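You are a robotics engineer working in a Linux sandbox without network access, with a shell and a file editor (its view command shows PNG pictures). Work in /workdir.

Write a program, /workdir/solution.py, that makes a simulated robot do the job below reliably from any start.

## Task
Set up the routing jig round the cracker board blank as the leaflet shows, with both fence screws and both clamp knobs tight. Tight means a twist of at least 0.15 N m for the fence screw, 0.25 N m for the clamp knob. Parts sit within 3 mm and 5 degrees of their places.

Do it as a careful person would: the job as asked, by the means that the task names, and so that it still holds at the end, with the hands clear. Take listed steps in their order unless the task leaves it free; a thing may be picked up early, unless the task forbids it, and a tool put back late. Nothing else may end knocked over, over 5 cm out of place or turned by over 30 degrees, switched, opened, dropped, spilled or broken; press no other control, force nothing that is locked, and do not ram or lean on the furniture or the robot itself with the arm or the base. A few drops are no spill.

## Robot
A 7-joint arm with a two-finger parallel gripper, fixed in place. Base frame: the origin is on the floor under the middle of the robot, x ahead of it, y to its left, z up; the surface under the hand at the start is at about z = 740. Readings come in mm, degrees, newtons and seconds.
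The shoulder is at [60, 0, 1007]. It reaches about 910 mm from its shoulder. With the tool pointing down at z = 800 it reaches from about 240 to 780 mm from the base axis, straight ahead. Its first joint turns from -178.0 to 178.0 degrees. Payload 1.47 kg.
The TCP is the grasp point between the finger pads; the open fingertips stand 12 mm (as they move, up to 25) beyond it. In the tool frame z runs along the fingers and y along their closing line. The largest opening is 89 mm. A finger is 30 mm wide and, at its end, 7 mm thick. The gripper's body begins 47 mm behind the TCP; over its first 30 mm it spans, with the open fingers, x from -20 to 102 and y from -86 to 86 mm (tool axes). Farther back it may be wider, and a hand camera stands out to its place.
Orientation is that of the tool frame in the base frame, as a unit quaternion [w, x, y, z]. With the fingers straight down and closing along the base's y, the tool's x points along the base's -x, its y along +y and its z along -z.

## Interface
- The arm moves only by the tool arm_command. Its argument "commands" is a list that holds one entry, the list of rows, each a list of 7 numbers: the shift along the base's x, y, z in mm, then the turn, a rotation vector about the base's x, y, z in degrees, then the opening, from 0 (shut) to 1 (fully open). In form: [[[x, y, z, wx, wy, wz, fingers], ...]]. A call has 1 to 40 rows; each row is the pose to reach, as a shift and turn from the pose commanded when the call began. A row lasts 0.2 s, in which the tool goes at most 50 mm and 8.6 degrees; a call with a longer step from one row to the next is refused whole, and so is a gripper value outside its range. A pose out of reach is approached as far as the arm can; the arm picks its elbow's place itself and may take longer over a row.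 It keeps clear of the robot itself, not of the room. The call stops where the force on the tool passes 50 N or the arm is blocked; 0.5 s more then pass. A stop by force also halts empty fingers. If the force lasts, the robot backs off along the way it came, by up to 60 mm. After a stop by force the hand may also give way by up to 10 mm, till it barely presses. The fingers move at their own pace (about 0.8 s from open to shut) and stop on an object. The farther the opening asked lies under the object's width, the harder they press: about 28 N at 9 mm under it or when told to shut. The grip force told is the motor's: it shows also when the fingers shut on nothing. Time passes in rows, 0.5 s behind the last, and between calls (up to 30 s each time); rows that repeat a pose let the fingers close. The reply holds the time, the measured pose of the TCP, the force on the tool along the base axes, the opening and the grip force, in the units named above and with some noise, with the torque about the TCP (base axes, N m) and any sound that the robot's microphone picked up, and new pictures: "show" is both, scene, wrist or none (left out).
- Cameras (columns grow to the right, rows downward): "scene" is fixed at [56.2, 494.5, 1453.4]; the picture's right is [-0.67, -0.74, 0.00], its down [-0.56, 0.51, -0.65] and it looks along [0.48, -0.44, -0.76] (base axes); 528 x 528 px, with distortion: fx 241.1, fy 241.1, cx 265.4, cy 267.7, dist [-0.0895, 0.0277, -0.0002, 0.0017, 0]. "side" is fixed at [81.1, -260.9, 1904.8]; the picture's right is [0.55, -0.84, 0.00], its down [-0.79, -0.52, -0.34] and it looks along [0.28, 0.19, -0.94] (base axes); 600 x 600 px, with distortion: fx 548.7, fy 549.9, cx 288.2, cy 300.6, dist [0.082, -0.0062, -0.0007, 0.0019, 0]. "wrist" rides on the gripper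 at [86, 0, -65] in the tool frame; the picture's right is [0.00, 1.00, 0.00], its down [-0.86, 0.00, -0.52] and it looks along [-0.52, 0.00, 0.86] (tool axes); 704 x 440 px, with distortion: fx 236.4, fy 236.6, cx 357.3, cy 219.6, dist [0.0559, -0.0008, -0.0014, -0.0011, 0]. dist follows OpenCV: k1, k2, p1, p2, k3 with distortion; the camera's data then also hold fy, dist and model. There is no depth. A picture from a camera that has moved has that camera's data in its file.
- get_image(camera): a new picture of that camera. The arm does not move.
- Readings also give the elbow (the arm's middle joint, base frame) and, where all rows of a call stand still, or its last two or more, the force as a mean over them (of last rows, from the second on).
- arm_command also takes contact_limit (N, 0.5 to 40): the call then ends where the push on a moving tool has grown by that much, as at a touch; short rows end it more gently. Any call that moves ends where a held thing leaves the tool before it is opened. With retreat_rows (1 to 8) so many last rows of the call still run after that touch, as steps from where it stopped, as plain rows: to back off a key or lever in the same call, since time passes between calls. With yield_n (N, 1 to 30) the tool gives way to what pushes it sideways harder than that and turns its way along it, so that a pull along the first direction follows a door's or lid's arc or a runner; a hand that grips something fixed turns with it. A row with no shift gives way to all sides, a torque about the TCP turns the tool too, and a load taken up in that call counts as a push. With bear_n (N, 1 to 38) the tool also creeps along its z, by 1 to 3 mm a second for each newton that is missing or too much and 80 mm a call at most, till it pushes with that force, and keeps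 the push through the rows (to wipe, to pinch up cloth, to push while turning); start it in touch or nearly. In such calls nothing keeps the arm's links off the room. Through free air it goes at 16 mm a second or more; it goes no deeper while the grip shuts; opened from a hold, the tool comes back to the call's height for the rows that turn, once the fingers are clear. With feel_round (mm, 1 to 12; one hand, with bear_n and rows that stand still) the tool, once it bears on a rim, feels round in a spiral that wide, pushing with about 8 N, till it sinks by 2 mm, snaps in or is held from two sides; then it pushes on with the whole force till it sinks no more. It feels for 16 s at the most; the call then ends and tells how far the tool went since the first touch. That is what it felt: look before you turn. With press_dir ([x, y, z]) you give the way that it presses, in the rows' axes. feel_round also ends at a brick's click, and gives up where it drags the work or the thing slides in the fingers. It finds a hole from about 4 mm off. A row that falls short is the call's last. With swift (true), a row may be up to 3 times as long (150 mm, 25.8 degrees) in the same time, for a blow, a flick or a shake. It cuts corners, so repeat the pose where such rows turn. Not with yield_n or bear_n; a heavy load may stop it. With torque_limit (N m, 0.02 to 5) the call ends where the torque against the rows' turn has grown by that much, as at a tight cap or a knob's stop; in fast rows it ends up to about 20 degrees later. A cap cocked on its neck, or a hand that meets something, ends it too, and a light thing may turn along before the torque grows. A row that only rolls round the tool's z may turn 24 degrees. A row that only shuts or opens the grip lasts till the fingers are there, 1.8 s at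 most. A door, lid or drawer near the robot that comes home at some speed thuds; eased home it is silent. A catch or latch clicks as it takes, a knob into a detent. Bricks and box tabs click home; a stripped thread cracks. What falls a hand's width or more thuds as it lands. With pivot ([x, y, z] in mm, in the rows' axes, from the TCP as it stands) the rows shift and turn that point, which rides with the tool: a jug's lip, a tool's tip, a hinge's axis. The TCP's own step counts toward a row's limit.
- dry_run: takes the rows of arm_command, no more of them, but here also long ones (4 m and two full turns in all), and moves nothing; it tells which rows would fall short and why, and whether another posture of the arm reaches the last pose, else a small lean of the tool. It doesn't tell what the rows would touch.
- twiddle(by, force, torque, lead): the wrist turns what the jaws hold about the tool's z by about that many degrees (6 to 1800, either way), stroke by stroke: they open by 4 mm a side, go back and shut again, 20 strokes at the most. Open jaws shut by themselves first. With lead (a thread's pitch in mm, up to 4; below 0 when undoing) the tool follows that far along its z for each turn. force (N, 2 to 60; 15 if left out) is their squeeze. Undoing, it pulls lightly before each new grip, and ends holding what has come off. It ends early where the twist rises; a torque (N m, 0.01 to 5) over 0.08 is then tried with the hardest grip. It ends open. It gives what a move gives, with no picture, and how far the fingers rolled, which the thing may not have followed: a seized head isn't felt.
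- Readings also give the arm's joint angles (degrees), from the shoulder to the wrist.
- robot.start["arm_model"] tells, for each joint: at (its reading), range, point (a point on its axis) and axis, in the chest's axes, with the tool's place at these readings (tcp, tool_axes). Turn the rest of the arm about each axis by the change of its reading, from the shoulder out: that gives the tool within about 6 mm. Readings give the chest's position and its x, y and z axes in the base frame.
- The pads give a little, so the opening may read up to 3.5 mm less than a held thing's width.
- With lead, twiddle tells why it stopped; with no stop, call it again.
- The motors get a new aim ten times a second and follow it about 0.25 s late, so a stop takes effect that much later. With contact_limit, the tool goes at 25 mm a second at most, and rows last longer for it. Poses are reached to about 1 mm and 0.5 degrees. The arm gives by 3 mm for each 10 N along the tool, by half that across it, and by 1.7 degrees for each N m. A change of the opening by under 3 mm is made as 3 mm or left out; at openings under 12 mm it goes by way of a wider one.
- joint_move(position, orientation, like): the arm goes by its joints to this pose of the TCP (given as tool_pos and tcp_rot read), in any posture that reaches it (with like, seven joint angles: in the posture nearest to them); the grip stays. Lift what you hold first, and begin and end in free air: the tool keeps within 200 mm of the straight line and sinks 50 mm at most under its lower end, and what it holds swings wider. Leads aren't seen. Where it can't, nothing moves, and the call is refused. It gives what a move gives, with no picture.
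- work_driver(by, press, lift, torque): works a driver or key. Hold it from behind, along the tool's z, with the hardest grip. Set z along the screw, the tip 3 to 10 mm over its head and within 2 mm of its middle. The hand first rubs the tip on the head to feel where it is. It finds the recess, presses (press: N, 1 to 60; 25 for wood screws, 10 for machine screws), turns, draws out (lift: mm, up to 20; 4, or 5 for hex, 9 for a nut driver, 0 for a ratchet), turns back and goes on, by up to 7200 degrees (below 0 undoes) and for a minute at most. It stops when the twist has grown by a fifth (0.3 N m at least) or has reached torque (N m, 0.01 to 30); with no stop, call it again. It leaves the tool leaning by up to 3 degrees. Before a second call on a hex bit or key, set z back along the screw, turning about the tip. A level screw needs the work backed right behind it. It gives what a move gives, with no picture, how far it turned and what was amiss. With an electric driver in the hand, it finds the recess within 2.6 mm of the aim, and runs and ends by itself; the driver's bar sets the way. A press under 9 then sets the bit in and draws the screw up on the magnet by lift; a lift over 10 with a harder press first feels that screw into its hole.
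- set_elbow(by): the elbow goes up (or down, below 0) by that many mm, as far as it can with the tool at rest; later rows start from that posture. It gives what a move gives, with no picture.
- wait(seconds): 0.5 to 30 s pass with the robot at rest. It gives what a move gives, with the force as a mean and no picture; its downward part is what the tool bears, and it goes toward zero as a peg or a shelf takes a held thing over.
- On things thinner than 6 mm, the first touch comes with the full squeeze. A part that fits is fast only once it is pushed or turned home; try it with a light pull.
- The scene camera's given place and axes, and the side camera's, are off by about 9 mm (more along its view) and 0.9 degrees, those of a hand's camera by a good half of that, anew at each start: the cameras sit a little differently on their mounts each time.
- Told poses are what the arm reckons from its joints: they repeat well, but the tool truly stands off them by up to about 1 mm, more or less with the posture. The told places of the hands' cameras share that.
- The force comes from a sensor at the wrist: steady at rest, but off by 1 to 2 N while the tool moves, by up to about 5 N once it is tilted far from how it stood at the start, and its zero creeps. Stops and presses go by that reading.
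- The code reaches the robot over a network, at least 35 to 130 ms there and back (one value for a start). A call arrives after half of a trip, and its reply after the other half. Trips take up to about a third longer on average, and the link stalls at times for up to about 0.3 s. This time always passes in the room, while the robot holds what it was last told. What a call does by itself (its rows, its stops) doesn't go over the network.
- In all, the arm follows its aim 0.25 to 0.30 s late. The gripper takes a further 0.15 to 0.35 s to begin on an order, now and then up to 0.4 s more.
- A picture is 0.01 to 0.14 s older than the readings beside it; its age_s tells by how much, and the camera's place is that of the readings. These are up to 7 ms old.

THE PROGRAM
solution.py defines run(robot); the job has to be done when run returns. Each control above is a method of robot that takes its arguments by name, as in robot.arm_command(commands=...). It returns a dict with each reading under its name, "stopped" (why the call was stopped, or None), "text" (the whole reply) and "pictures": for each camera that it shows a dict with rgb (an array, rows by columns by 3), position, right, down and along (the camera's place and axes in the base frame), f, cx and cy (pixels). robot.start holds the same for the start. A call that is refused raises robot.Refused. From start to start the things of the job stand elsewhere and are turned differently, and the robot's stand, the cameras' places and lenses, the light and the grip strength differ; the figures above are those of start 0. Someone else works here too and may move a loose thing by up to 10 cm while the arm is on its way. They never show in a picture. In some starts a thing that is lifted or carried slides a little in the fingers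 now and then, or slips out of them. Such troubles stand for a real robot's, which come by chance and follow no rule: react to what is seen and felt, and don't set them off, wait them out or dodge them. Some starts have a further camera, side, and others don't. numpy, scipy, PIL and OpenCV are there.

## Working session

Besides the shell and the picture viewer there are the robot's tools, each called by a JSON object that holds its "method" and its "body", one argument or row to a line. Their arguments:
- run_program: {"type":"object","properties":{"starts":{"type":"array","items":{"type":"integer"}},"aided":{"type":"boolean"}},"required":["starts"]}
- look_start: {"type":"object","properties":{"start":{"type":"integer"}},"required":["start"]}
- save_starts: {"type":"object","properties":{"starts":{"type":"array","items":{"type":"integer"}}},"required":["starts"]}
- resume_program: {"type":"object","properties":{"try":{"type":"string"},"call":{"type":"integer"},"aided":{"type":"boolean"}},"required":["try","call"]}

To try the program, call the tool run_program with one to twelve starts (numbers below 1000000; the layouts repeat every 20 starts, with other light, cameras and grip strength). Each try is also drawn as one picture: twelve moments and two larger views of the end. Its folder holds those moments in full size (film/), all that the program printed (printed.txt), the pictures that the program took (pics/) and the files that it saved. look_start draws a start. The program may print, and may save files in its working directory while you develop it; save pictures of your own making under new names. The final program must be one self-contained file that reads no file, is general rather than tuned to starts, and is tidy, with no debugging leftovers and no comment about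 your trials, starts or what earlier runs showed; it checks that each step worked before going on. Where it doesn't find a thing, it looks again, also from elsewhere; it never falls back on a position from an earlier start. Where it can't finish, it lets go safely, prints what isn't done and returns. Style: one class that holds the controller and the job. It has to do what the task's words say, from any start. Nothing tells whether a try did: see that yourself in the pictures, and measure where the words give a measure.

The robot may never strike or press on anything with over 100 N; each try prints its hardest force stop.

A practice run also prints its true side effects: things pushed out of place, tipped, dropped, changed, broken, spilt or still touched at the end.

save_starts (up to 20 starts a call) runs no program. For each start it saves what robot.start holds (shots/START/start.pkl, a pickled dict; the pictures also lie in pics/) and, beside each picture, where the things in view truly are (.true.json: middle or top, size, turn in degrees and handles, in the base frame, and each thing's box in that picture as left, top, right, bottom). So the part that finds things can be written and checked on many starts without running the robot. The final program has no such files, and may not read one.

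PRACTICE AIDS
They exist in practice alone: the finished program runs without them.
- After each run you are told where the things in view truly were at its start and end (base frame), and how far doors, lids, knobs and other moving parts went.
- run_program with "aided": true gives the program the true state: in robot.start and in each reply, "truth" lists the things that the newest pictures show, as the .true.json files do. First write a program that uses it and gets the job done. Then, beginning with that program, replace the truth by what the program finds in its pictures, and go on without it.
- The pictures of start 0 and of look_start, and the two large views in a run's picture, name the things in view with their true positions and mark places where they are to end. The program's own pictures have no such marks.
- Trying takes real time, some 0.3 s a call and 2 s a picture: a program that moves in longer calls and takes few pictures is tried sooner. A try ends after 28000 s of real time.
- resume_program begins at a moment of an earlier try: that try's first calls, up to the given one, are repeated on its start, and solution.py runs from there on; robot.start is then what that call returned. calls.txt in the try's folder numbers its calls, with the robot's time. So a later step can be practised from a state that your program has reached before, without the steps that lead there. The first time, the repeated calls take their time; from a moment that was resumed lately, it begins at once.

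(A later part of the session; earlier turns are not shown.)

```bash
cd /workdir; cat dev/jig.py | head -480
```

```text
"""Set up the routing jig round the cracker board blank, in the order of the leaflet.

The hand camera finds the jig's base by its holes and is calibrated on them. Each part is
proposed by its colour, measured by fitting the edges of its model in several views, taken
with a planned grip, felt into its seat and checked there by eye. Lengths are in mm and
angles in degrees. The jig's frame has its origin in the middle of the base's top, x along
the base and y away from the robot.
"""
import itertools
import re
from types import SimpleNamespace as Record

import cv2
import numpy as np
from scipy import ndimage
from scipy.optimize import least_squares
from scipy.spatial.transform import Rotation


def disc(radius, x=0, y=0, lobes=0):
    """An outline as (x, y, half length, half width, corner radius, height of six lobes)."""
    return x, y, radius, radius, radius, lobes


def slab(length, width, corner=0, x=0, y=0):
    return x, y, length / 2, width / 2, corner, 0


def turn(axis, angle):
    return Rotation.from_euler(axis, angle, degrees=True).as_matrix()


def rotvec(matrix):
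    return Rotation.from_matrix(matrix).as_rotvec(degrees=True)


def wrap(angle, period=360):
    return (angle + period / 2) % period - period / 2


def bearing(vector):
    return np.degrees(np.arctan2(vector[1], vector[0]))


def slope(vector):
    """The angle of a unit vector from the vertical."""
    return np.degrees(np.arccos(np.clip(vector[2], -1, 1)))


def ramp(value, zero, one):
    return np.clip((value - zero) / (one - zero), 0, 1)


def sample(image, pixels, mode=cv2.INTER_LINEAR):
    return cv2.remap(image, pixels.astype(np.float32), None, mode, borderMode=cv2.BORDER_REPLICATE)


UP = np.array([0.0, 0.0, 1.0])
DOWNWARD = np.diag([1.0, -1.0, -1.0])
FULL_OPENING = 89.0
THREAD_PITCH = 1.25

# A shape is a stack of layers: (bottom, top, outline, holes...).
SHAPES = {
    "fence": [(-10, 10, slab(210, 52, 2), disc(4.5, -85, -12), disc(4.5, 85, -12),
               disc(4.5, -45, 13.5), disc(4.5, 45, 13.5))],
    "blank": [(-10, 10, slab(280, 64, 1))],
    "template": [(-6, 6, slab(280, 113, 5), slab(220, 44, 14, 0, -5.5),
                  disc(4.5, -85, 41), disc(4.5, 85, 41))],
    "bar": [(-8, 8, slab(104, 28, 5), disc(5))],
    "knob": [(-3, 13, disc(19.3, lobes=3.3), disc(4.8)), (-13, -3, disc(11), disc(4))],
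    "post": [(-9.5, 22.5, disc(11)), (-22.5, -9.5, disc(5))],
    "peg": [(-1, 14, disc(8)), (-14, -1, disc(5))],
    "screw": [(9, 17, disc(6.5)), (-17, 9, disc(4))],
    "socket": [(-6.5, 6.5, disc(11.5), disc(5))],
    "key": [(-9, 9, slab(76, 20, 4))],
    "key holder": [(-50, -9, disc(4)), (-87, -46, disc(12))],
    "leaflet foot": [(0, 2, slab(420, 24))],
    "leaflet": [(0, 305, slab(440, 160, 0, 0, 75))],
    "base": [(-20, 0, slab(464, 190, 10))],
    "fittings": [(0, 66, disc(4, -176, -15)), (0, 66, disc(4, 176, -15)), (0, 35, disc(4, -85, 31.5)),
                 (0, 35, disc(4, 85, 31.5)), (0, 20, slab(18, 50, 0, 149.5, -15))],
    "table": [(-60, -20, slab(3000, 3000))],
    "beside the table": [(-60, 170, slab(400, 2000, 0, -835, 0))],
}
BASE_HOLES = np.array([(-210, -15, 0), (210, -15, 0), (-148.5, -15, 0), (-90, -55.5, 0),
                       (90, -55.5, 0), (-45, 57, 0), (45, 57, 0)], float)
BASE_HOLE_RADII = (5.4, 5.4, 5.4, 5.4, 5.4, 7.0, 7.0)

# What is looked for: its colour, how many there are, the turn after which it looks the same
# (0 if it is round), the tilts at which it can rest, and the step of the search in yaw.
LOOKS = {
    "fence": Record(tint="red", count=1, period=360, rests=(0,), step=3),
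    "blank": Record(tint="beech", count=1, period=180, rests=(0,), step=3),
    "template": Record(tint="ply", count=1, period=360, rests=(0,), step=3),
    "key": Record(tint="orange", count=1, period=180, rests=(0,), step=10),
    "bar": Record(tint="blue", count=2, period=180, rests=(0,), step=6),
    "knob": Record(tint="dark", count=2, period=60, rests=(0, 55, 180), step=12),
    "post": Record(tint="white", count=2, period=0, rests=(0, 90, 180), step=15),
    "peg": Record(tint="brass", count=3, period=0, rests=(0, 90, 180), step=20),
    "screw": Record(tint="dark", count=2, period=0, rests=(0, 83), step=15),
    "socket": Record(tint="brown", count=7, period=0, rests=(0,), step=360),
    "leaflet foot": Record(tint="paper", count=1, period=180, rests=(0,), step=3),
}
SCANNED = [kind for kind in LOOKS if kind != "leaflet foot"]
SURE = 0.45

# How a part is handled: the places where it is gripped as (y, width), how far it travels from
# first meeting its seat to resting there, and how much of that it may fall when it is let go.
HANDLING = {
    "fence": Record(grips=[(0, 52)], travel=35, fall=0),
    "screw": Record(grips=[(0, 13)], travel=21, fall=11),
    "peg": Record(grips=[(0, 16)], travel=13, fall=6),
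    "blank": Record(grips=[(0, 64)], travel=20, fall=12),
    "template": Record(grips=[(36.5, 40)], travel=15, fall=6),
    "post": Record(grips=[(0, 22)], travel=13, fall=6),
    "bar": Record(grips=[(0, 28)], travel=34, fall=0),
    "knob": Record(grips=[(0, 39)], travel=11, fall=0),
}
# Threaded parts: how far they sink while they are turned home, and the twist to end on in N m.
THREADS = {"screw": Record(sink=5, torque=0.25), "knob": Record(sink=7, torque=0.4)}

# The leaflet's steps: the part and where its middle ends, in the jig's frame.
STEPS = [
    ("fence", (0, 43.5, 10)), ("screw", (45, 57, 11)), ("screw", (-45, 57, 11)),
    ("peg", (-148.5, -15, 1)), ("peg", (-90, -55.5, 1)), ("peg", (90, -55.5, 1)),
    ("blank", (0, -15, 10)), ("template", (0, -9.5, 26)),
    ("post", (-210, -15, 9.5)), ("post", (210, -15, 9.5)),
    ("bar", (-176, -15, 40)), ("bar", (176, -15, 40)),
    ("knob", (-176, -15, 61)), ("knob", (176, -15, 61)),
]


class JigSetter:
    """The controller of the arm and the job that it does."""

    def __init__(self, robot):
        self.robot = robot
        self.note(robot.start)
        self.opening = min(self.width / FULL_OPENING, 1.0)
        model, chest = robot.start["arm_model"], np.array(robot.start["chest position"])
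        axes = np.array(model["axis"], float)
        self.arm = Record(at=np.array(model["at"]), range=np.array(model["range"]),
                          points=np.array(model["point"]) + chest,
                          axes=axes / np.linalg.norm(axes, axis=1, keepdims=True),
                          tcp=np.array(model["tcp"]) + chest, R=np.array(model["tool_axes"]).T)
        self.shoulder = self.arm.points[1]
        self.mount = np.zeros(6)  # the hand camera's shift and turn from its told place
        self.cast = None          # the colour of the base, which other colours are judged by
        self.jig = None           # the base, whose pose is the jig's frame
        self.floors = []          # surfaces that things lie on
        self.things = []          # everything else that stands about
        self.held = None          # the part in the hand, posed in the tool's frame
        self.cache = {}

    # ------------------------------------------------------------------ shapes

    @staticmethod
    def thing(kind, p, R, layers=None):
        return Record(kind=kind, p=np.array(p, float), R=R, layers=layers or SHAPES[kind],
                      seated=False, score=0.0)

    @staticmethod
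    def outline_distance(outline, x, y):
        cx, cy, length, width, corner, lobes = outline
        u, v = abs(x - cx) - length + corner, abs(y - cy) - width + corner
        d = np.hypot(np.maximum(u, 0), np.maximum(v, 0)) + np.minimum(np.maximum(u, v), 0) - corner
        return d - lobes * np.cos(6 * np.arctan2(y, x)) if lobes else d

    def distance(self, thing, points):
        """The signed distance of points from a thing."""
        local = (points - thing.p) @ thing.R
        x, y, z = local[..., 0], local[..., 1], local[..., 2]
        nearest = np.inf
        for bottom, top, outline, *holes in thing.layers:
            side = self.outline_distance(outline, x, y)
            for hole in holes:
                side = np.maximum(side, -self.outline_distance(hole, x, y))
            face = np.maximum(bottom - z, z - top)
            outside = np.hypot(np.maximum(side, 0), np.maximum(face, 0))
            nearest = np.minimum(nearest, outside + np.minimum(np.maximum(side, face), 0))
        return nearest

    def solid(self, kind):
        """Points that fill a part, in its own frame."""
        if ("solid", kind) not in self.cache:
            layers = SHAPES[kind]
            length, width = (layers[0][2][i] + layers[0][2][5] for i in (2, 3))
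            step = np.clip(length / 30, 1, 2.5)
            spans = (-length, length), (-width, width), (layers[-1][0], layers[0][1])
            axes = [np.linspace(a, b, int((b - a) / step) + 2) for a, b in spans]
            grid = np.stack(np.meshgrid(*axes), -1).reshape(-1, 3)
            self.cache["solid", kind] = grid[self.distance(self.thing(kind, 0, np.eye(3)), grid) < 0.1]
        return self.cache["solid", kind]

    def contour(self, outline):
        """Evenly spaced points on an outline, and its outward normals at and between them."""
        rays = np.exp(1j * np.linspace(0, 2 * np.pi, 4000))
        middle = complex(*outline[:2])
        inner, outer = np.zeros(4000), np.full(4000, outline[2] + outline[3] + 5.0)
        for _ in range(18):
            radius = (inner + outer) / 2
            line = middle + radius * rays
            outside = self.outline_distance(outline, line.real, line.imag) > 0
            inner, outer = np.where(outside, inner, radius), np.where(outside, radius, outer)
        run = np.r_[0, np.cumsum(abs(np.diff(line)))]
        count = int(run[-1] / np.clip(outline[2] / 25, 1, 3))

        def at(shift):
            return np.interp((np.arange(count) + shift) * run[-1] / count, run, line, period=run[-1])

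        chords = [at(shift + 0.2) - at(shift - 0.2) for shift in (0, -0.5, 0.5)]
        return [np.c_[q.real, q.imag, np.zeros(count)] for q in [at(0)] + [-1j * c / abs(c) for c in chords]]

    def edges(self, kind):
        """A part's edge points: place, tangent, both faces' normals, is a rim, is a hole's."""
        if ("edges", kind) not in self.cache:
            rows = []
            for bottom, top, *outlines in SHAPES[kind]:
                for index, outline in enumerate(outlines):
                    points, normal, before, after = self.contour(outline)
                    one, hole = np.ones((len(points), 1)), index > 0
                    for z, face in ((bottom, -UP), (top, UP)):
                        rows.append(np.hstack([points + z * UP, np.cross(UP, normal), one * face,
                                               -normal if hole else normal, one, one * hole]))
                    for z in [] if hole else np.arange(bottom + 1, top - 0.5, np.clip(outline[2] / 25, 1, 3)):
                        rows.append(np.hstack([points + z * UP, one * UP, before, after, 0 * one, 0 * one]))
            rows = np.vstack(rows)
            beside = rows[:, :3] + 0.3 * (rows[:, 6:9] + rows[:, 9:12])
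            self.cache["edges", kind] = rows[self.distance(self.thing(kind, 0, np.eye(3)), beside) > 0.2]
        return self.cache["edges", kind]

    def underside(self, kind, R):
        """How far a part's lowest point lies under its middle."""
        return -(self.edges(kind)[:, :3] @ R[2]).min()

    @staticmethod
    def tip(width):
        """How far the fingertips stand beyond the TCP."""
        return np.sqrt(55 ** 2 - (width / 2 - 8.5) ** 2) - 30

    def finger_boxes(self, width):
        tip, half = self.tip(width), width / 2
        links = ((15, half, half + 7.5, tip - 20, tip), (15, half, half + 16, tip - 40, tip - 20),
                 (18, half, half + 33, tip - 67, tip - 40), (20, 0, half + 42, -95, -44))
        return [((-x, x), (side * y0, side * y1), (z0, z1)) for x, y0, y1, z0, z1 in links for side in (1, -1)]

    def hand(self, width):
        """Points on the hand in the tool's frame, each with the room that it should keep."""
        key = "hand", round(width)
        if key not in self.cache:
            body = [((-22, 22), (-52, 52), (-77, -47)), ((-38, 38), (-52, 52), (-150, -77)),
                    ((20, 103), (-25, 25), (-110, -47)), ((-50, 50), (-50, 50), (-300, -150))]
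            grain = [(4, 0.0)] * 2 + [(6, 1.5)] * 2 + [(9, 4.0)] * 6 + [(10, 6.0), (9, 6.0), (25, 15.0)][1:]
            grain.insert(9, (10, 6.0))
            rows = []
            for box, (step, room) in zip(self.finger_boxes(round(width)) + body, grain):
                axes = [np.linspace(a, b, int(abs(b - a) / step) + 2) for a, b in box]
                grid = np.stack(np.meshgrid(*axes), -1).reshape(-1, 3)
                skin = grid[(abs(grid[:, :, None] - np.array(box)) < 1e-6).any((1, 2))]
                rows.append(np.c_[skin, np.full(len(skin), room)])
            self.cache[key] = np.vstack(rows)
        return self.cache[key]

    def room(self, p, R, width, things, load=None):
        """The least spare room between the hand, with its load, and the things."""
        body = self.hand(width)
        if load is not None:
            points = load.p + self.solid(load.kind)[::7] @ load.R.T
            body = np.vstack([body, np.c_[points, np.zeros(len(points))]])
        points, least = p + body[:, :3] @ R.T, 50.0
        middle = p - 60 * R[:, 2]
        for thing in things:
            if self.distance(thing, middle) < 260:
                least = min(least, (self.distance(thing, points) - body[:, 3]).min())
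        return least

    def on_jig(self, x, y, z=0.0):
        return self.jig.p + self.jig.R @ (x, y, z)

    # ------------------------------------------------------------------ the arm

    def note(self, reply):
        self.reply = reply
        self.p = np.array(reply["tool_pos"], float)
        self.R = Rotation.from_quat(np.roll(reply["tcp_rot"], -1)).as_matrix()
        self.joints = np.array(reply["joint angles"], float)
        self.width = reply["width"]
        return reply

    def forward(self, joints):
        """The tool's pose and Jacobian at these joint angles."""
        turns = Rotation.from_rotvec(self.arm.axes * (joints - self.arm.at)[:, None], degrees=True)
        R, shift, axes, points = np.eye(3), np.zeros(3), [], []
        for axis, point, step in zip(self.arm.axes, self.arm.points, turns.as_matrix()):
            axes.append(R @ axis)
            points.append(R @ point + shift)
            shift, R = shift + R @ (point - step @ point), R @ step
        p, axes = R @ self.arm.tcp + shift, np.array(axes)
        return p, R @ self.arm.R, np.vstack([np.cross(axes, p - points).T, 200 * axes.T])

    @staticmethod
    def attitude(yaw, tilt):
        """The tool pointing down with its camera toward yaw; a tilt above 0 lowers the camera."""
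        return turn("z", yaw) @ turn("y", tilt) @ DOWNWARD

    def wrist_turn(self, p, R):
        """The tool's yaw, counted from the direction in which the arm reaches out."""
        return wrap(bearing(R[:, 1]) + 90 - bearing(p - self.shoulder))

    def inverse(self, p, R):
        """The joint angles for a pose with the elbow up, or None if it is out of easy reach."""
        joints = np.array([bearing(p - self.shoulder), 0, 0, 110, 0, 70, -self.wrist_turn(p, R)])
        free = [0, 1, 3, 4, 5, 6]
        for _ in range(15):
            at, axes, jacobian = self.forward(joints)
            error = np.r_[p - at, 200 * np.radians(rotvec(R @ axes.T))]
            if np.linalg.norm(error) < 0.5:
                spare = np.minimum(joints - self.arm.range[:, 0], self.arm.range[:, 1] - joints)
                return joints if (spare > (10, 10, 0, 24, 10, 10, 20)).all() and joints[5] > 8 else None
            jacobian = jacobian[:, free]
            step = np.degrees(np.linalg.solve(jacobian.T @ jacobian + 25 * np.eye(6), jacobian.T @ error))
            joints[free] += step * min(1, 30 / abs(step).max())
        return None

    def follow(self, poses, **options):
        """Runs through poses, one to a row; tells whether the last one was reached."""
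        size = 40 if "contact_limit" in options else 20
        for first in range(0, len(poses), size):
            part = poses[first:first + size]
            rows = [[float(n) for n in (*(p - self.p), *rotvec(R @ self.R.T), self.opening)] for p, R in part]
            self.note(self.robot.arm_command(commands=[rows], **options))
            if self.reply["stopped"] or np.linalg.norm(self.p - part[-1][0]) > 4:
                return False
        return True

    def line(self, start, end, step):
        """Poses along a straight line, with the wrist turning the way that its joint allows."""
        (p0, R0), (p1, R1) = start, end
        yaw0, yaw1 = (bearing(p - self.shoulder) + self.wrist_turn(p, R) for p, R in (start, end))
        if np.linalg.norm(rotvec(R1 @ R0.T)) < 20:
            yaw1 = yaw0 + wrap(yaw1 - yaw0)
        rest = turn("z", -yaw0) @ R0
        lean = rotvec(turn("z", -yaw1) @ R1 @ rest.T)
        count = int(max(np.linalg.norm(p1 - p0) / step, np.hypot(yaw1 - yaw0, np.linalg.norm(lean)) / 7)) + 1
        return [(p0 + f * (p1 - p0), turn("z", yaw0 + f * (yaw1 - yaw0))
                 @ Rotation.from_rotvec(f * lean, degrees=True).as_matrix() @ rest)
                for f in np.arange(1, count + 1) / count]

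    def glide(self, p, R=None, step=25.0, **options):
        return self.follow(self.line((self.p, self.R), (p, self.R if R is None else R), step), **options)

    def settle(self, p, R):
        """Goes to a nearby pose as exactly as the arm can."""
        for _ in range(4):
            if np.linalg.norm(self.p - p) < 0.3 and np.linalg.norm(rotvec(R @ self.R.T)) < 0.25:
                break
            self.follow(self.line((self.p, self.R), (p, R), 15) + [(p, R)])

    def feel(self, p, R, force=4.0, step=1.5):
        """Creeps to a pose, or till it touches something; tells how far short it stopped."""
        self.glide(p, R, step, contact_limit=force)
        return np.linalg.norm(self.p - p)

    def grip(self, width):
        self.opening = float(np.clip(width / FULL_OPENING, 0, 1))
        self.follow([(self.p, self.R)] * 2)

    def fly(self, p, R):
        """Goes to a pose by the joints, round or over what is in the way; tells whether it did."""
        things = self.things + self.floors
        need = min(12.0, self.room(self.p, self.R, self.width, things, self.held) - 2,
                   self.room(p, R, self.width, things, self.held) - 2)

        def lifted(at, axes, lift):
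            inward = (self.shoulder - at) * (1, 1, 0)
            return at + lift * (UP + inward * ramp(np.linalg.norm(inward), 420, 600) / 700), axes

        def free(first, last):
            shares = np.linspace(0, 1, int(abs(last - first).max() / 3) + 2)
            poses = (self.forward(first + f * (last - first))[:2] for f in shares)
            return all(self.room(*pose, self.width, things, self.held) >= need for pose in poses)

        for lifts in ((0, 0), (60, 0), (0, 60), (60, 60), (130, 130), (220, 220)):
            poses = [lifted(*pose, lift) for pose, lift in zip(((self.p, self.R), (p, R)), lifts) if lift]
            poses.append((p, R))
            postures = [self.inverse(*pose) for pose in poses]
            if any(joints is None for joints in postures):
                continue
            if not all(map(free, [self.joints] + postures, postures)):
                continue
            try:
                for (at, axes), joints in zip(poses, postures):
                    quaternion = np.roll(Rotation.from_matrix(axes).as_quat(), 1)
                    self.note(self.robot.joint_move(position=at.tolist(), orientation=quaternion.tolist(),
                                                    like=joints.tolist()))
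                    if self.reply["stopped"]:
                        return False
                return True
            except self.robot.Refused:
                continue
        return False

    def carry(self, p, R):
        """Takes the held part to a pose along straight lines, no higher than it has to."""
        things = self.things + self.floors
        start = self.p, self.R
        need = min(12.0, self.room(*start, self.width, things, self.held) - 1,
                   self.room(p, R, self.width, things, self.held) - 1)
        ends = [self.jig.R.T @ (at - self.jig.p) for at in (self.p, p)]
        for height, detour in itertools.product(np.arange(0, 200, 12) + max(self.p[2], p[2]), (False, True)):
            corners = [(np.r_[self.p[:2], height], self.R), (np.r_[p[:2], height], R), (p, R)]
            if detour:
                corners.insert(1, (np.r_[self.on_jig(0.8 * ends[0][0], -30)[:2], height], self.R))
            poses = sum((self.line(a, b, 30) for a, b in zip([start] + corners, corners)), [])
            if all(self.room(*pose, self.width, things, self.held) >= need for pose in poses) and all(
                    np.linalg.norm(at - 247 * axes[:, 2] - self.shoulder) < 722 for at, axes in poses):
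                if self.follow(poses):
                    return True
                break
        return self.holding() and self.fly(p, R)

    def holding(self):
        return self.held is not None and self.width > self.held.width - 6

    # ------------------------------------------------------------------ pictures

    def snap(self):
        """A picture from the hand camera with what is needed to measure in it."""
        reply = self.note(self.robot.arm_command(commands=[[[0, 0, 0, 0, 0, 0, self.opening]]], show="wrist"))
        picture = reply["pictures"]["wrist"]
        view = Record(rgb=np.asarray(picture["rgb"], np.float32), p=self.p, R=self.R, width=self.width,
                      told_eye=np.array(picture["position"], float),
                      told_axes=np.array([picture[axis] for axis in ("right", "down", "along")], float),
                      f=np.array([picture["f"], picture["fy"]]), centre=np.array([picture["cx"], picture["cy"]]),
                      dist=np.array(picture["dist"], float))
        self.aim(view)
        if self.cast is not None:
            self.prepare(view)
        return view

    def aim(self, view):
        view.eye = view.told_eye + self.mount[:3] @ view.told_axes
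        view.axes = Rotation.from_rotvec(self.mount[3:], degrees=True).as_matrix() @ view.told_axes

    @staticmethod
    def project(view, points):
        local = (points - view.eye) @ view.axes.T
        flat = np.clip(local[..., :2] / np.maximum(local[..., 2:], 1e-3), -2.2, 2.2)
        x, y = flat[..., 0], flat[..., 1]
        k1, k2, p1, p2, k3 = view.dist
        r2 = x * x + y * y
        gain = 1 + r2 * (k1 + r2 * (k2 + r2 * k3))
        return np.stack([x * gain + 2 * p1 * x * y + p2 * (r2 + 2 * x * x),
                         y * gain + 2 * p2 * x * y + p1 * (r2 + 2 * y * y)], -1) * view.f + view.centre

    @staticmethod
    def in_picture(view, pixels):
        return ((pixels > 4) & (pixels < np.array(view.rgb.shape[1::-1]) - 5)).all(-1)

    @staticmethod
    def plane(middle, R, half_length, half_width, cell):
        x, y = np.meshgrid(np.arange(-half_length, half_length + 1e-6, cell),
                           np.arange(-half_width, half_width + 1e-6, cell))
        return middle + np.stack([x, y, 0 * x], -1) @ R.T

    def prepare(self, view):
        """Adds the colour maps to a view, and the mask of what the fingers leave open."""
        logs = np.log(cv2.GaussianBlur(view.rgb, (0, 0), 0.7) + 6)
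        red, blue = (logs[..., i] - logs[..., 1] - cast for i, cast in zip((0, 2), self.cast))

        def near(r, b, zero, one):
            return ramp(np.hypot(red - r, blue - b), zero, one)

        def spread(image):
            small = cv2.resize(image, None, fx=0.25, fy=0.25, interpolation=cv2.INTER_AREA)
            return cv2.resize(cv2.GaussianBlur(small, (0, 0), 7), image.shape[::-1])

        green, wood, grey = near(-0.18, 0.14, 0.08, 0.04), near(0.05, -0.07, 0.15, 0.09), near(-0.12, 0.22, 0.24, 0.14)
        ground = np.maximum(green, wood) + 1e-3
```

```bash
cd /workdir; sed -n 480,871p dev/jig.py
```

```text
        ground = np.maximum(green, wood) + 1e-3
        light = logs[..., 1] - spread(logs[..., 1] * ground) / spread(ground)
        gleam = ramp(light, 0.1, 0.25) * ramp(blue + 2 * red, -0.15, -0.25) * ramp(blue, 0.12, 0.05)
        tints = {
            "green": green,
            "paper": grey,
            "dark": grey * ramp(light, -0.3, -0.55),
            "white": grey * ramp(light, -0.4, -0.2) * ramp(red, -0.24, -0.19)
            * np.maximum(ramp(red + blue, -0.01, 0.05), ramp(light, 0.12, 0.25)),
            "blue": ramp(blue - red, 0.45, 0.62),
            "red": ramp(red + 0.6 * blue, 0.42, 0.52),
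            "brass": np.maximum(ramp(blue + 1.2 * red, -0.15, -0.3), gleam) * ramp(red, 0.45, 0.35),
            "beech": near(0.23, -0.1, 0.13, 0.07),
            "ply": wood * ramp(light, -0.3, -0.1),
            "brown": near(0.17, -0.2, 0.25, 0.15) * ramp(light, -0.05, -0.25),
            "orange": ramp(red, 0.16, 0.26) * ramp(light, -0.9, -0.6),
        }
        view.tints = {name: tint.astype(np.float32) for name, tint in tints.items()}
        view.smooth = cv2.GaussianBlur(view.rgb, (0, 0), 0.6)
        mask = np.zeros(view.rgb.shape[:2], np.uint8)
        mask[1:-25, 1:-1] = 1
        for box in self.finger_boxes(view.width):
            corners = self.project(view, view.p + np.array(list(itertools.product(*box))) @ view.R.T)
            cv2.fillConvexPoly(mask, cv2.convexHull(corners.round().astype(np.int32)), 0)
        view.open = cv2.erode(mask, np.ones((5, 5))).astype(np.float32)

    def view_pose(self, target, yaw, tilt, distance, raised=0.0):
        """The tool's pose that shows a target at a distance, raised above the picture's middle."""
        R = self.attitude(yaw, tilt)
        sight = R @ turn("y", raised - 31) @ UP
        return Record(p=target - distance * sight - R @ (86, 0, -65), R=R, sight=sight, distance=distance)

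    def look_at(self, target, count, distances=(170, 205, 250, 310), ignore=None):
        """Pictures of a place from directions that tell its position well."""
        self.grip(0)
        options, out = [], bearing(target - self.shoulder)
        screens = [thing for thing in self.things if thing is not ignore]
        for yaw, tilt, raised in itertools.product(range(-120, 121, 30), (0, -20, -40), (4, 22)):
            for distance in distances:
                pose = self.view_pose(target, out + yaw, tilt, distance, raised)
                if pose.p[2] > self.jig.p[2] + 85 and self.room(pose.p, pose.R, 0, self.things) > 14:
                    pose.joints = self.inverse(pose.p, pose.R)
                    ray = target - np.arange(25, 140, 5)[:, None] * pose.sight
                    hidden = any(self.distance(thing, ray).min() < 6 for thing in screens)
                    pose.weight = (0.1 if hidden else 1.0) * (1 + tilt / 150 - raised / 100) * (200 / distance) ** 2
                    options += [] if pose.joints is None else [pose]
                    break

        def doubt(poses):
            known = sum(pose.weight * (np.eye(3) - np.outer(pose.sight, pose.sight)) for pose in poses)
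            return np.trace(np.linalg.inv(known + 0.02 * np.eye(3)))

        def way(pose):
            return abs(pose.joints - self.joints).max()

        views, taken = [], []
        while options and len(views) < count:
            chosen = []
            while len(chosen) < min(count - len(views), len(options)):
                chosen.append(min((pose for pose in options if not any(pose is c for c in chosen)),
                                  key=lambda pose: doubt(taken + chosen + [pose]) * (1 + way(pose) / 2000)))
            pose = min(chosen, key=way)
            options = [other for other in options if other is not pose]
            if self.fly(pose.p, pose.R):
                taken.append(pose)
                views.append(self.snap())
        return views

    # ------------------------------------------------------------------ the base

    def dark_spots(self, view, grid):
        """How much each cell of a 2 mm grid looks like a hole."""
        pixels = self.project(view, grid)
        grey = cv2.GaussianBlur(np.log(sample(view.rgb.mean(2), pixels) + 8), (0, 0), 0.8)
        spots = cv2.morphologyEx(grey, cv2.MORPH_BLACKHAT, cv2.getStructuringElement(cv2.MORPH_ELLIPSE, (11, 11)))
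        return cv2.GaussianBlur(spots * self.in_picture(view, pixels), (0, 0), 1.2)

    def match_base(self, view, height):
        """How many of the base's holes a view shows in their pattern, and the base's pose."""
        grid = self.plane(np.r_[view.eye[:2], height], np.eye(3), 520, 520, 2)
        dark = self.dark_spots(view, grid)
        peaks = (dark == ndimage.maximum_filter(dark, 9)) & (dark > 0.25)
        spots = grid[peaks][np.argsort(-dark[peaks])[:150]] @ (1, 1j, 0)
        holes, best = BASE_HOLES @ (1, 1j, 0), (0.0, None)
        for a, b in ((3, 4), (0, 1), (2, 4)):
            turns = (spots[None] - spots[:, None]) / (holes[b] - holes[a])
            for i, j in np.argwhere(abs(abs(turns) - 1) < 0.07):
                middle = spots[i] - turns[i, j] * holes[a]
                misses = abs((middle + turns[i, j] * holes)[:, None] - spots).min(1)
                count = np.exp(-(misses / 5) ** 2).sum()
                if count > best[0]:
                    R = turn("z", np.angle(turns[i, j], deg=True))
                    best = count, self.thing("base", (middle.real, middle.imag, height), R)
        return best

    def find_base(self):
        """Looks down on the table from high up till the base shows."""
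        self.grip(0)
        height, out = self.shoulder[2] - 247, bearing(self.p - self.shoulder)
        best = 0.0, None
        for reach, side in itertools.product((340, 460), sorted((-15, 15, 45, -45), key=lambda a: abs(a - out))):
            p = self.shoulder + turn("z", side) @ (reach, 0, 75)
            if self.fly(p, self.attitude(side, -25)):
                best = max(best, self.match_base(self.snap(), height), key=lambda match: match[0])
            if best[0] > 6.2:
                break
        if best[0] < 5.2:
            raise RuntimeError("the jig's base was not found")
        self.place_base(best[1])

    def place_base(self, base):
        self.jig = base
        self.floors = [base, self.thing("table", base.p, base.R)]
        self.things = [self.thing(kind, base.p, base.R) for kind in ("fittings", "beside the table")]

    def hole_pixel(self, view, middle, radius, search):
        """Where a hole of the base, expected about there, lies in a view; None if it is unclear."""
        grid = self.plane(middle, np.eye(3), search + 10, search + 10, 0.5)
        pixels = self.project(view, grid)
        if not self.in_picture(view, pixels).all():
            return None
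        grey = view.rgb[..., 2].copy() if radius > 6 else view.rgb.mean(2)
        patch = np.log(sample(grey, pixels) + 8)
        blob = (cv2.GaussianBlur(patch, (0, 0), 6) - cv2.GaussianBlur(patch, (0, 0), 12))[20:-20, 20:-20]
        middle = grid[20:-20, 20:-20].reshape(-1, 3)[blob.argmin()].copy()
        angles = np.linspace(0, 2 * np.pi, 48, endpoint=False)
        spokes = np.c_[np.cos(angles), np.sin(angles), 0 * angles]
        for span in (3, 1.5, 1.5):
            radii = radius + np.arange(-span, span, 0.1)
            profiles = sample(grey, self.project(view, middle + spokes[:, None] * radii[:, None]), cv2.INTER_CUBIC)
            rim = radii[ndimage.gaussian_filter1d(profiles, 4, axis=1, order=1, mode="nearest").argmax(1)]
            fit = least_squares(lambda x: x[2] + spokes[:, :2] @ x[:2] - rim, [0, 0, radius],
                                loss="cauchy", f_scale=0.2)
            middle[:2] += fit.x[:2]
        sharp = np.percentile(abs(fit.fun), 80) < 0.4 and abs(fit.x[2] - radius) < 1
        return self.project(view, middle) if sharp else None

    def pattern_shift(self, view):
        """By how much the base's holes appear displaced in a view."""
        dark = np.minimum(self.dark_spots(view, self.plane(self.jig.p, self.jig.R, 260, 110, 2)), 0.7)
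        votes = sum(dark[round(35 + y / 2):, round(110 + x / 2):][:41, :41] for x, y, _ in BASE_HOLES)
        row, column = np.unravel_index(ndimage.gaussian_filter(votes, 1).argmax(), votes.shape)
        return self.jig.R @ (2 * column - 40, 2 * row - 40, 0)

    def calibrate(self):
        """Measures the base's pose and the camera's mount together, on the base's holes."""
        views, away = [], bearing(self.jig.R[:, 1])
        for x, yaw, tilt in ((-90, -110, 0), (110, -80, 18), (-100, -50, -30), (0, -25, 15), (0, 0, -15),
                             (100, 50, -30), (0, 70, -40), (-110, 80, 18), (90, 110, 0)):
            pose = self.view_pose(self.on_jig(x, -15), away + yaw, tilt, 250, 5)
            if self.fly(pose.p, pose.R):
                views.append(self.snap())

        def holes(x):
            return x[6:9] + BASE_HOLES @ turn("z", x[9]).T

        def misses(x):
            self.mount = x[:6]
            for view in views:
                self.aim(view)
            places = holes(x)
            return np.ravel([self.project(view, places[i]) - pixel for view, i, pixel in seen])

        x = np.r_[self.mount, self.jig.p, bearing(self.jig.R[:, 0])]
        for search in (5, 2):
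            seen = [(view, i, self.hole_pixel(view, hole, BASE_HOLE_RADII[i], search)) for view in views
                    for i, hole in enumerate(holes(x) + (self.pattern_shift(view) if search > 2 else 0))]
            seen = [entry for entry in seen if entry[2] is not None]
            if len(seen) < 12:
                raise RuntimeError("the base's holes were not seen well enough")
            x = least_squares(misses, x, loss="soft_l1", f_scale=0.3).x
            error = np.median(abs(misses(x)))
        if error > 0.6:
            raise RuntimeError("the hand camera could not be calibrated")
        self.place_base(self.thing("base", x[6:9], turn("z", x[9])))
        colours = []
        for view in views:
            pixels = self.project(view, self.plane(self.jig.p, self.jig.R, 130, 40, 10))
            colours.append(sample(view.rgb, pixels)[self.in_picture(view, pixels) & (pixels[..., 1] < 250)])
        colours = np.vstack(colours)
        logs = np.log(colours[colours[:, 0] <= max(235, np.percentile(colours[:, 0], 10))] + 6)
        self.cast = np.median(logs[:, ::2] - logs[:, 1:2], 0)
        for view in views:
            self.prepare(view)
        return views

    # ------------------------------------------------------------------ finding parts

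    def tint_map(self, views, tint, grid):
        """How much of a colour the views agree on at each point of a grid."""
        total = weight = 0
        for view in views:
            pixels = self.project(view, grid)
            share = sample(view.open, pixels) * ramp(np.linalg.norm(grid - view.eye, axis=-1), 650, 350)
            total, weight = total + share * sample(view.tints[tint], pixels), weight + share
        return (total / np.maximum(weight, 1)).astype(np.float32)

    def stencils(self, kind, tilt, cell):
        """For each yaw of a resting part: its turn, and a filter that answers to its footprint."""
        if ("stencils", kind, tilt) not in self.cache:
            look, found = LOOKS[kind], []
            period = 360 if tilt % 180 else look.period or look.step
            for yaw in np.arange(0, period, look.step):
                R = turn("z", yaw) @ turn("y", tilt)
                cells = (self.solid(kind) @ R[:2].T / cell).round().astype(int)
                half = abs(cells).max(0) + 4
                mask = np.zeros(2 * half[::-1] + 1, np.float32)
                mask[cells[:, 1] + half[1], cells[:, 0] + half[0]] = 1
                ring = cv2.dilate(mask, cv2.getStructuringElement(cv2.MORPH_ELLIPSE, (7, 7))) - mask
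                found.append((R, mask / mask.sum() - 0.8 * ring / ring.sum()))
            self.cache["stencils", kind, tilt] = found
        return self.cache["stencils", kind, tilt]

    def propose(self, kind, views, middle, span, levels):
        """Rough poses of a kind of part that rests on one of the levels, within a span of a place."""
        length = SHAPES[kind][0][2][2]
        cell, rim = (3.0 if length > 30 else 1.5), max(length, 25) + 12
        grid = self.plane(middle * (1, 1, 0), self.jig.R, span[0] + rim, span[1] + rim, cell)
        maps, guesses = {}, []
        for tilt in LOOKS[kind].rests:
            stencils = self.stencils(kind, tilt, cell)
            lift = self.underside(kind, stencils[0][0])
            bulk = stencils[0][0][2, 2] * np.mean(SHAPES[kind][0][:2])
            best, choice = np.zeros(grid.shape[:2]), np.zeros(grid.shape[:2] + (2,))
            for level in levels:
                height = 3 * round((self.jig.p[2] + level + lift + bulk) / 3)
                if height not in maps:
                    maps[height] = self.tint_map(views, LOOKS[kind].tint, grid + height * UP)
                for index, (_, stencil) in enumerate(stencils if maps[height].max() > 0.3 else []):
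                    answer = cv2.filter2D(maps[height], -1, stencil, borderType=cv2.BORDER_CONSTANT)
                    choice[answer > best] = index, self.jig.p[2] + level + lift
                    best = np.maximum(best, answer)
            within = (abs((grid - middle) @ self.jig.R)[..., :2] <= span).all(-1)
            peaks = np.argwhere((best == ndimage.maximum_filter(best, 7)) & (best > 0.22) & within)
            for row, column in peaks[np.argsort(-best[tuple(peaks.T)])][:2 * LOOKS[kind].count + 2]:
                index, height = choice[row, column]
                guesses.append(self.thing(kind, grid[row, column] + height * UP, self.jig.R @ stencils[int(index)][0]))
        if LOOKS[kind].period == 360:
            guesses += [self.thing(kind, guess.p, turn("z", 180) @ guess.R) for guess in guesses]
        return guesses

    def visible_edges(self, part, view, screens):
        """The edge points of a part that a view shows, and which of them are its silhouette."""
        edges = self.edges(part.kind)
        points = part.p + edges[:, :3] @ part.R.T
        sight = view.eye - points
        sight /= np.linalg.norm(sight, axis=1, keepdims=True)
        first, second = (((edges[:, i:i + 3] @ part.R.T) * sight).sum(1) > 0 for i in (6, 9))
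        silhouette = first != second
        keep = np.nonzero(silhouette | (first & (edges[:, 12] > 0)))[0]
        keep = keep[sample(view.open, self.project(view, points[keep])[None])[0] > 0.99]
        rays = points[keep, None] + sight[keep, None] * np.geomspace(1, 110, 18)[:, None]
        clear = np.ones(len(keep), bool)
        for thing in [part] + screens if len(keep) else []:
            clear &= self.distance(thing, rays).min(1) > -0.25
        return edges[keep[clear]], silhouette[keep[clear]]

    def probe_edges(self, part, view, edges, silhouette, reach):
        """Seeks each edge point's edge in the picture, across it and within about reach."""
        points = part.p + edges[:, :3] @ part.R.T
        pixel = np.linalg.norm(view.eye - points, axis=1) / view.f[0]
        across = np.cross(view.eye - points, edges[:, 3:6] @ part.R.T)
        outward = (across * ((edges[:, 6:9] + edges[:, 9:12]) @ part.R.T)).sum(1)
        across *= (np.where(outward < 0, -1, 1) / (np.linalg.norm(across, axis=1) + 1e-9))[:, None]
        half = int(2 * reach / pixel.mean()) + 7
        steps = np.arange(-half, half + 1) / 2
        start = self.project(view, points)
        lines = start[:, None] + (self.project(view, points + across * pixel[:, None]) - start)[:, None] * steps[:, None]
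        colour, tint = sample(view.smooth, lines, cv2.INTER_CUBIC), sample(view.tints[LOOKS[part.kind].tint], lines)
        strength = np.linalg.norm(colour[:, 4:-2] - colour[:, 2:-4], axis=2) / (colour[:, 3:-3].mean(2) + 60)
        outer = silhouette & (edges[:, 13] == 0)
        merit = np.sqrt(strength) * np.where(outer[:, None], np.clip(0.4 + tint[:, :-6] - tint[:, 6:], 0.05, 1), 0.5)
        merit *= np.exp(-0.5 * (steps[3:-3] * pixel[:, None] / reach) ** 2)
        peak = (strength[:, 1:-1] >= strength[:, :-2]) & (strength[:, 1:-1] > strength[:, 2:])
        row, best = np.arange(len(points)), (merit[:, 1:-1] * peak).argmax(1)
        a, b, c = (strength[row, best + i] for i in range(3))
        offset = steps[best + 4] + 0.25 * np.clip((a - c) / np.minimum(a - 2 * b + c, -1e-6), -1, 1)
        trust = ramp(b, 0.015, 0.06) * peak[row, best]
        return points, across, offset * pixel, trust, pixel, tint[:, half - 5], silhouette

    def refine(self, guess, views, reaches=(5, 4, 3, 2, 1.5, 1.2), slack=(8, 8, 8, 12, 12, 12), frame=None):
        """Fits a part's edges to the views; slack is how far it may shift and turn in a frame."""
        part = self.thing(guess.kind, guess.p, guess.R)
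        extent = SHAPES[part.kind][0][2][2] + 70
        screens = [thing for thing in self.things + self.floors
                   if thing is not guess and self.distance(thing, part.p) < extent]
        axes = np.kron(np.eye(2), np.eye(3) if frame is None else frame)
        stiffness = axes @ np.diag(1 / np.r_[slack[:3], np.radians(slack[3:])] ** 2) @ axes.T
        for index, reach in enumerate(reaches):
            if index % 2 == 0:
                seen = [(view, *self.visible_edges(part, view, screens)) for view in views]
                seen = [entry for entry in seen if entry[2].sum() > 8]
            if not seen:
                return part
            found = zip(*(self.probe_edges(part, *entry, reach) for entry in seen))
            points, across, offset, trust, pixel, tint, silhouette = map(np.concatenate, found)
            lever = np.c_[across, np.cross(points - part.p, across)]
            drift = np.r_[part.p - guess.p, np.radians(rotvec(part.R @ guess.R.T))]
            step = np.zeros(6)
            for _ in range(4):
                weight = trust / pixel ** 2 / (1 + ((offset - lever @ step) / (0.35 * reach)) ** 2)
                step = np.linalg.solve(lever.T @ (lever * weight[:, None]) + stiffness,
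                                       lever.T @ (weight * offset) - stiffness @ drift)
            part.p, part.R = part.p + step[:3], Rotation.from_rotvec(step[3:]).as_matrix() @ part.R
        agreement = trust * np.exp(-((offset - lever @ step) / (0.4 + 0.6 * pixel)) ** 2)
        shown = ramp(silhouette.sum() * 1.0 / len(views), 5, 25)
        part.score = agreement[silhouette].mean() * np.sqrt(tint[silhouette].mean()) * shown
        return part

    def overlaps(self, part, other):
        points = part.p + self.solid(part.kind)[::11] @ part.R.T
        return (self.distance(other, points) < -1).mean() > 0.12

    def scan(self, views, middle, span, kinds):
        """Brings what is known of the loose things within a span of a place up to date."""
        levels = [-20, -11, 0] + [20] * any(thing.seated for thing in self.things)
        levels += [32] * any(thing.seated and thing.kind == "template" for thing in self.things)
        for kind in kinds:
            old = [thing for thing in self.loose(kind) if (abs((thing.p - middle) @ self.jig.R)[:2] <= span).all()]
            self.forget(*old)
            guesses = old + self.propose(kind, views, middle, span, {"key": [66], "socket": [-11]}.get(kind, levels))
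            fits = sorted((self.refine(guess, views) for guess in guesses), key=lambda fit: -fit.score)
            for thing in old:
                thing.score = min(thing.score, SURE) - 0.01
            for fit in [fit for fit in fits if fit.score >= SURE] + old:
                rivals = [thing for thing in self.things + self.floors if self.overlaps(fit, thing)]
                if all(rival.kind in LOOKS and not rival.seated and rival.score < fit.score for rival in rivals):
                    self.forget(*rivals)
                    self.things.append(fit)
            count = LOOKS[kind].count - sum(thing.seated for thing in self.things if thing.kind == kind)
            self.forget(*sorted(self.loose(kind), key=lambda thing: -thing.score)[count:])
        self.forget(*self.loose("key holder"))
        self.things += [self.thing("key holder", key.p, np.eye(3)) for key in self.loose("key")]

    def loose(self, kind):
        return [thing for thing in self.things if thing.kind == kind and not thing.seated]

    def forget(self, *gone):
        self.things = [thing for thing in self.things if not any(thing is other for other in gone)]

    def table_views(self, places, distances):
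        views = []
        for x, y in places:
            target = self.on_jig(x, y, -10)
            out = bearing(target - self.shoulder)
            for distance, tilt, yaw in itertools.product(distances, (-20, -35, -50, 0), (0, 60, -60)):
                pose = self.view_pose(target, out + yaw, tilt, distance)
                if self.room(pose.p, pose.R, 0, self.things) > 14 and self.fly(pose.p, pose.R):
                    views.append(self.snap())
                    break
        return views

    def survey(self, views):
        """Finds the leaflet, the parts boards and all that lies on the table."""
        feet = self.propose("leaflet foot", views, self.on_jig(0, 215), (150, 100), [-20])
        feet = [foot for foot in feet if abs(wrap(bearing(foot.R[:, 0]) - bearing(self.jig.R[:, 0]), 180)) < 25]
        foot = feet[0] if feet else self.thing("leaflet foot", self.on_jig(0, 145, -20), self.jig.R)
        facing = foot.R * np.sign(foot.R[:, 1] @ self.jig.R[:, 1]) ** np.array([1, 1, 0])
        self.things.append(self.thing("leaflet", foot.p - 12 * facing[:, 1], facing @ turn("x", -27)))
        places = [(230, -150), (460, -130), (460, 30), (280, 30), (-250, -130), (-470, -100), (-420, 70)]
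        views = views + self.table_views(places, (335,))
        for side in (-1, 1):
            grid = self.plane(self.on_jig(side * 410, 20, -11), self.jig.R, 190, 260, 2)
            green = cv2.morphologyEx(np.uint8(self.tint_map(views, "green", grid) > 0.6), cv2.MORPH_OPEN, np.ones((4, 4)))
            if green.sum() > 500:
                middle, size, yaw = cv2.minAreaRect(grid[green > 0][:, :2].astype(np.float32))
                self.floors.append(self.thing("board", (*middle, self.jig.p[2]), turn("z", yaw),
                                              [(-20, -11, slab(size[0] + 4, size[1] + 4))]))
        self.scan(views, self.on_jig(0, 10), (600, 250), SCANNED)

    def search_table(self, kind, closely):
        """Looks the whole table over again for a part that is missing."""
        self.grip(0)
        rows = ((-170, -40, 110), (-480, -320, -160, 0, 160, 320, 480)) if closely else ((-130, 60), (-440, -150, 150, 440))
        places = [(x, y) for i, x in enumerate(rows[1]) for y in rows[0][::1 - 2 * (i % 2)]]
        views = self.table_views(places, (260, 330) if closely else (330, 380))
        self.scan(views, self.on_jig(0, 30), (600, 270), SCANNED if not closely else [kind])

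    def inspect(self, part):
        """Measures a part closely where it is thought to be; None if it is not there."""
        length = SHAPES[part.kind][0][2][2]
        views = self.look_at(part.p, 3, (230, 270, 320) if length > 60 else (170, 205, 250, 310), part)
        if len(views) < 2:
            return None
        kinds = SCANNED if length < 60 else [part.kind]
        self.scan(views, part.p, (70, 70), kinds)
        found = [thing for thing in self.loose(part.kind) if thing.score >= SURE and thing is not part
                 and np.linalg.norm(thing.p - part.p) < 30]
        if not found:
            self.forget(part)
            self.scan(views, part.p, (150, 150), [part.kind])
        return min(found, key=lambda thing: np.linalg.norm(thing.p - part.p), default=None)
```

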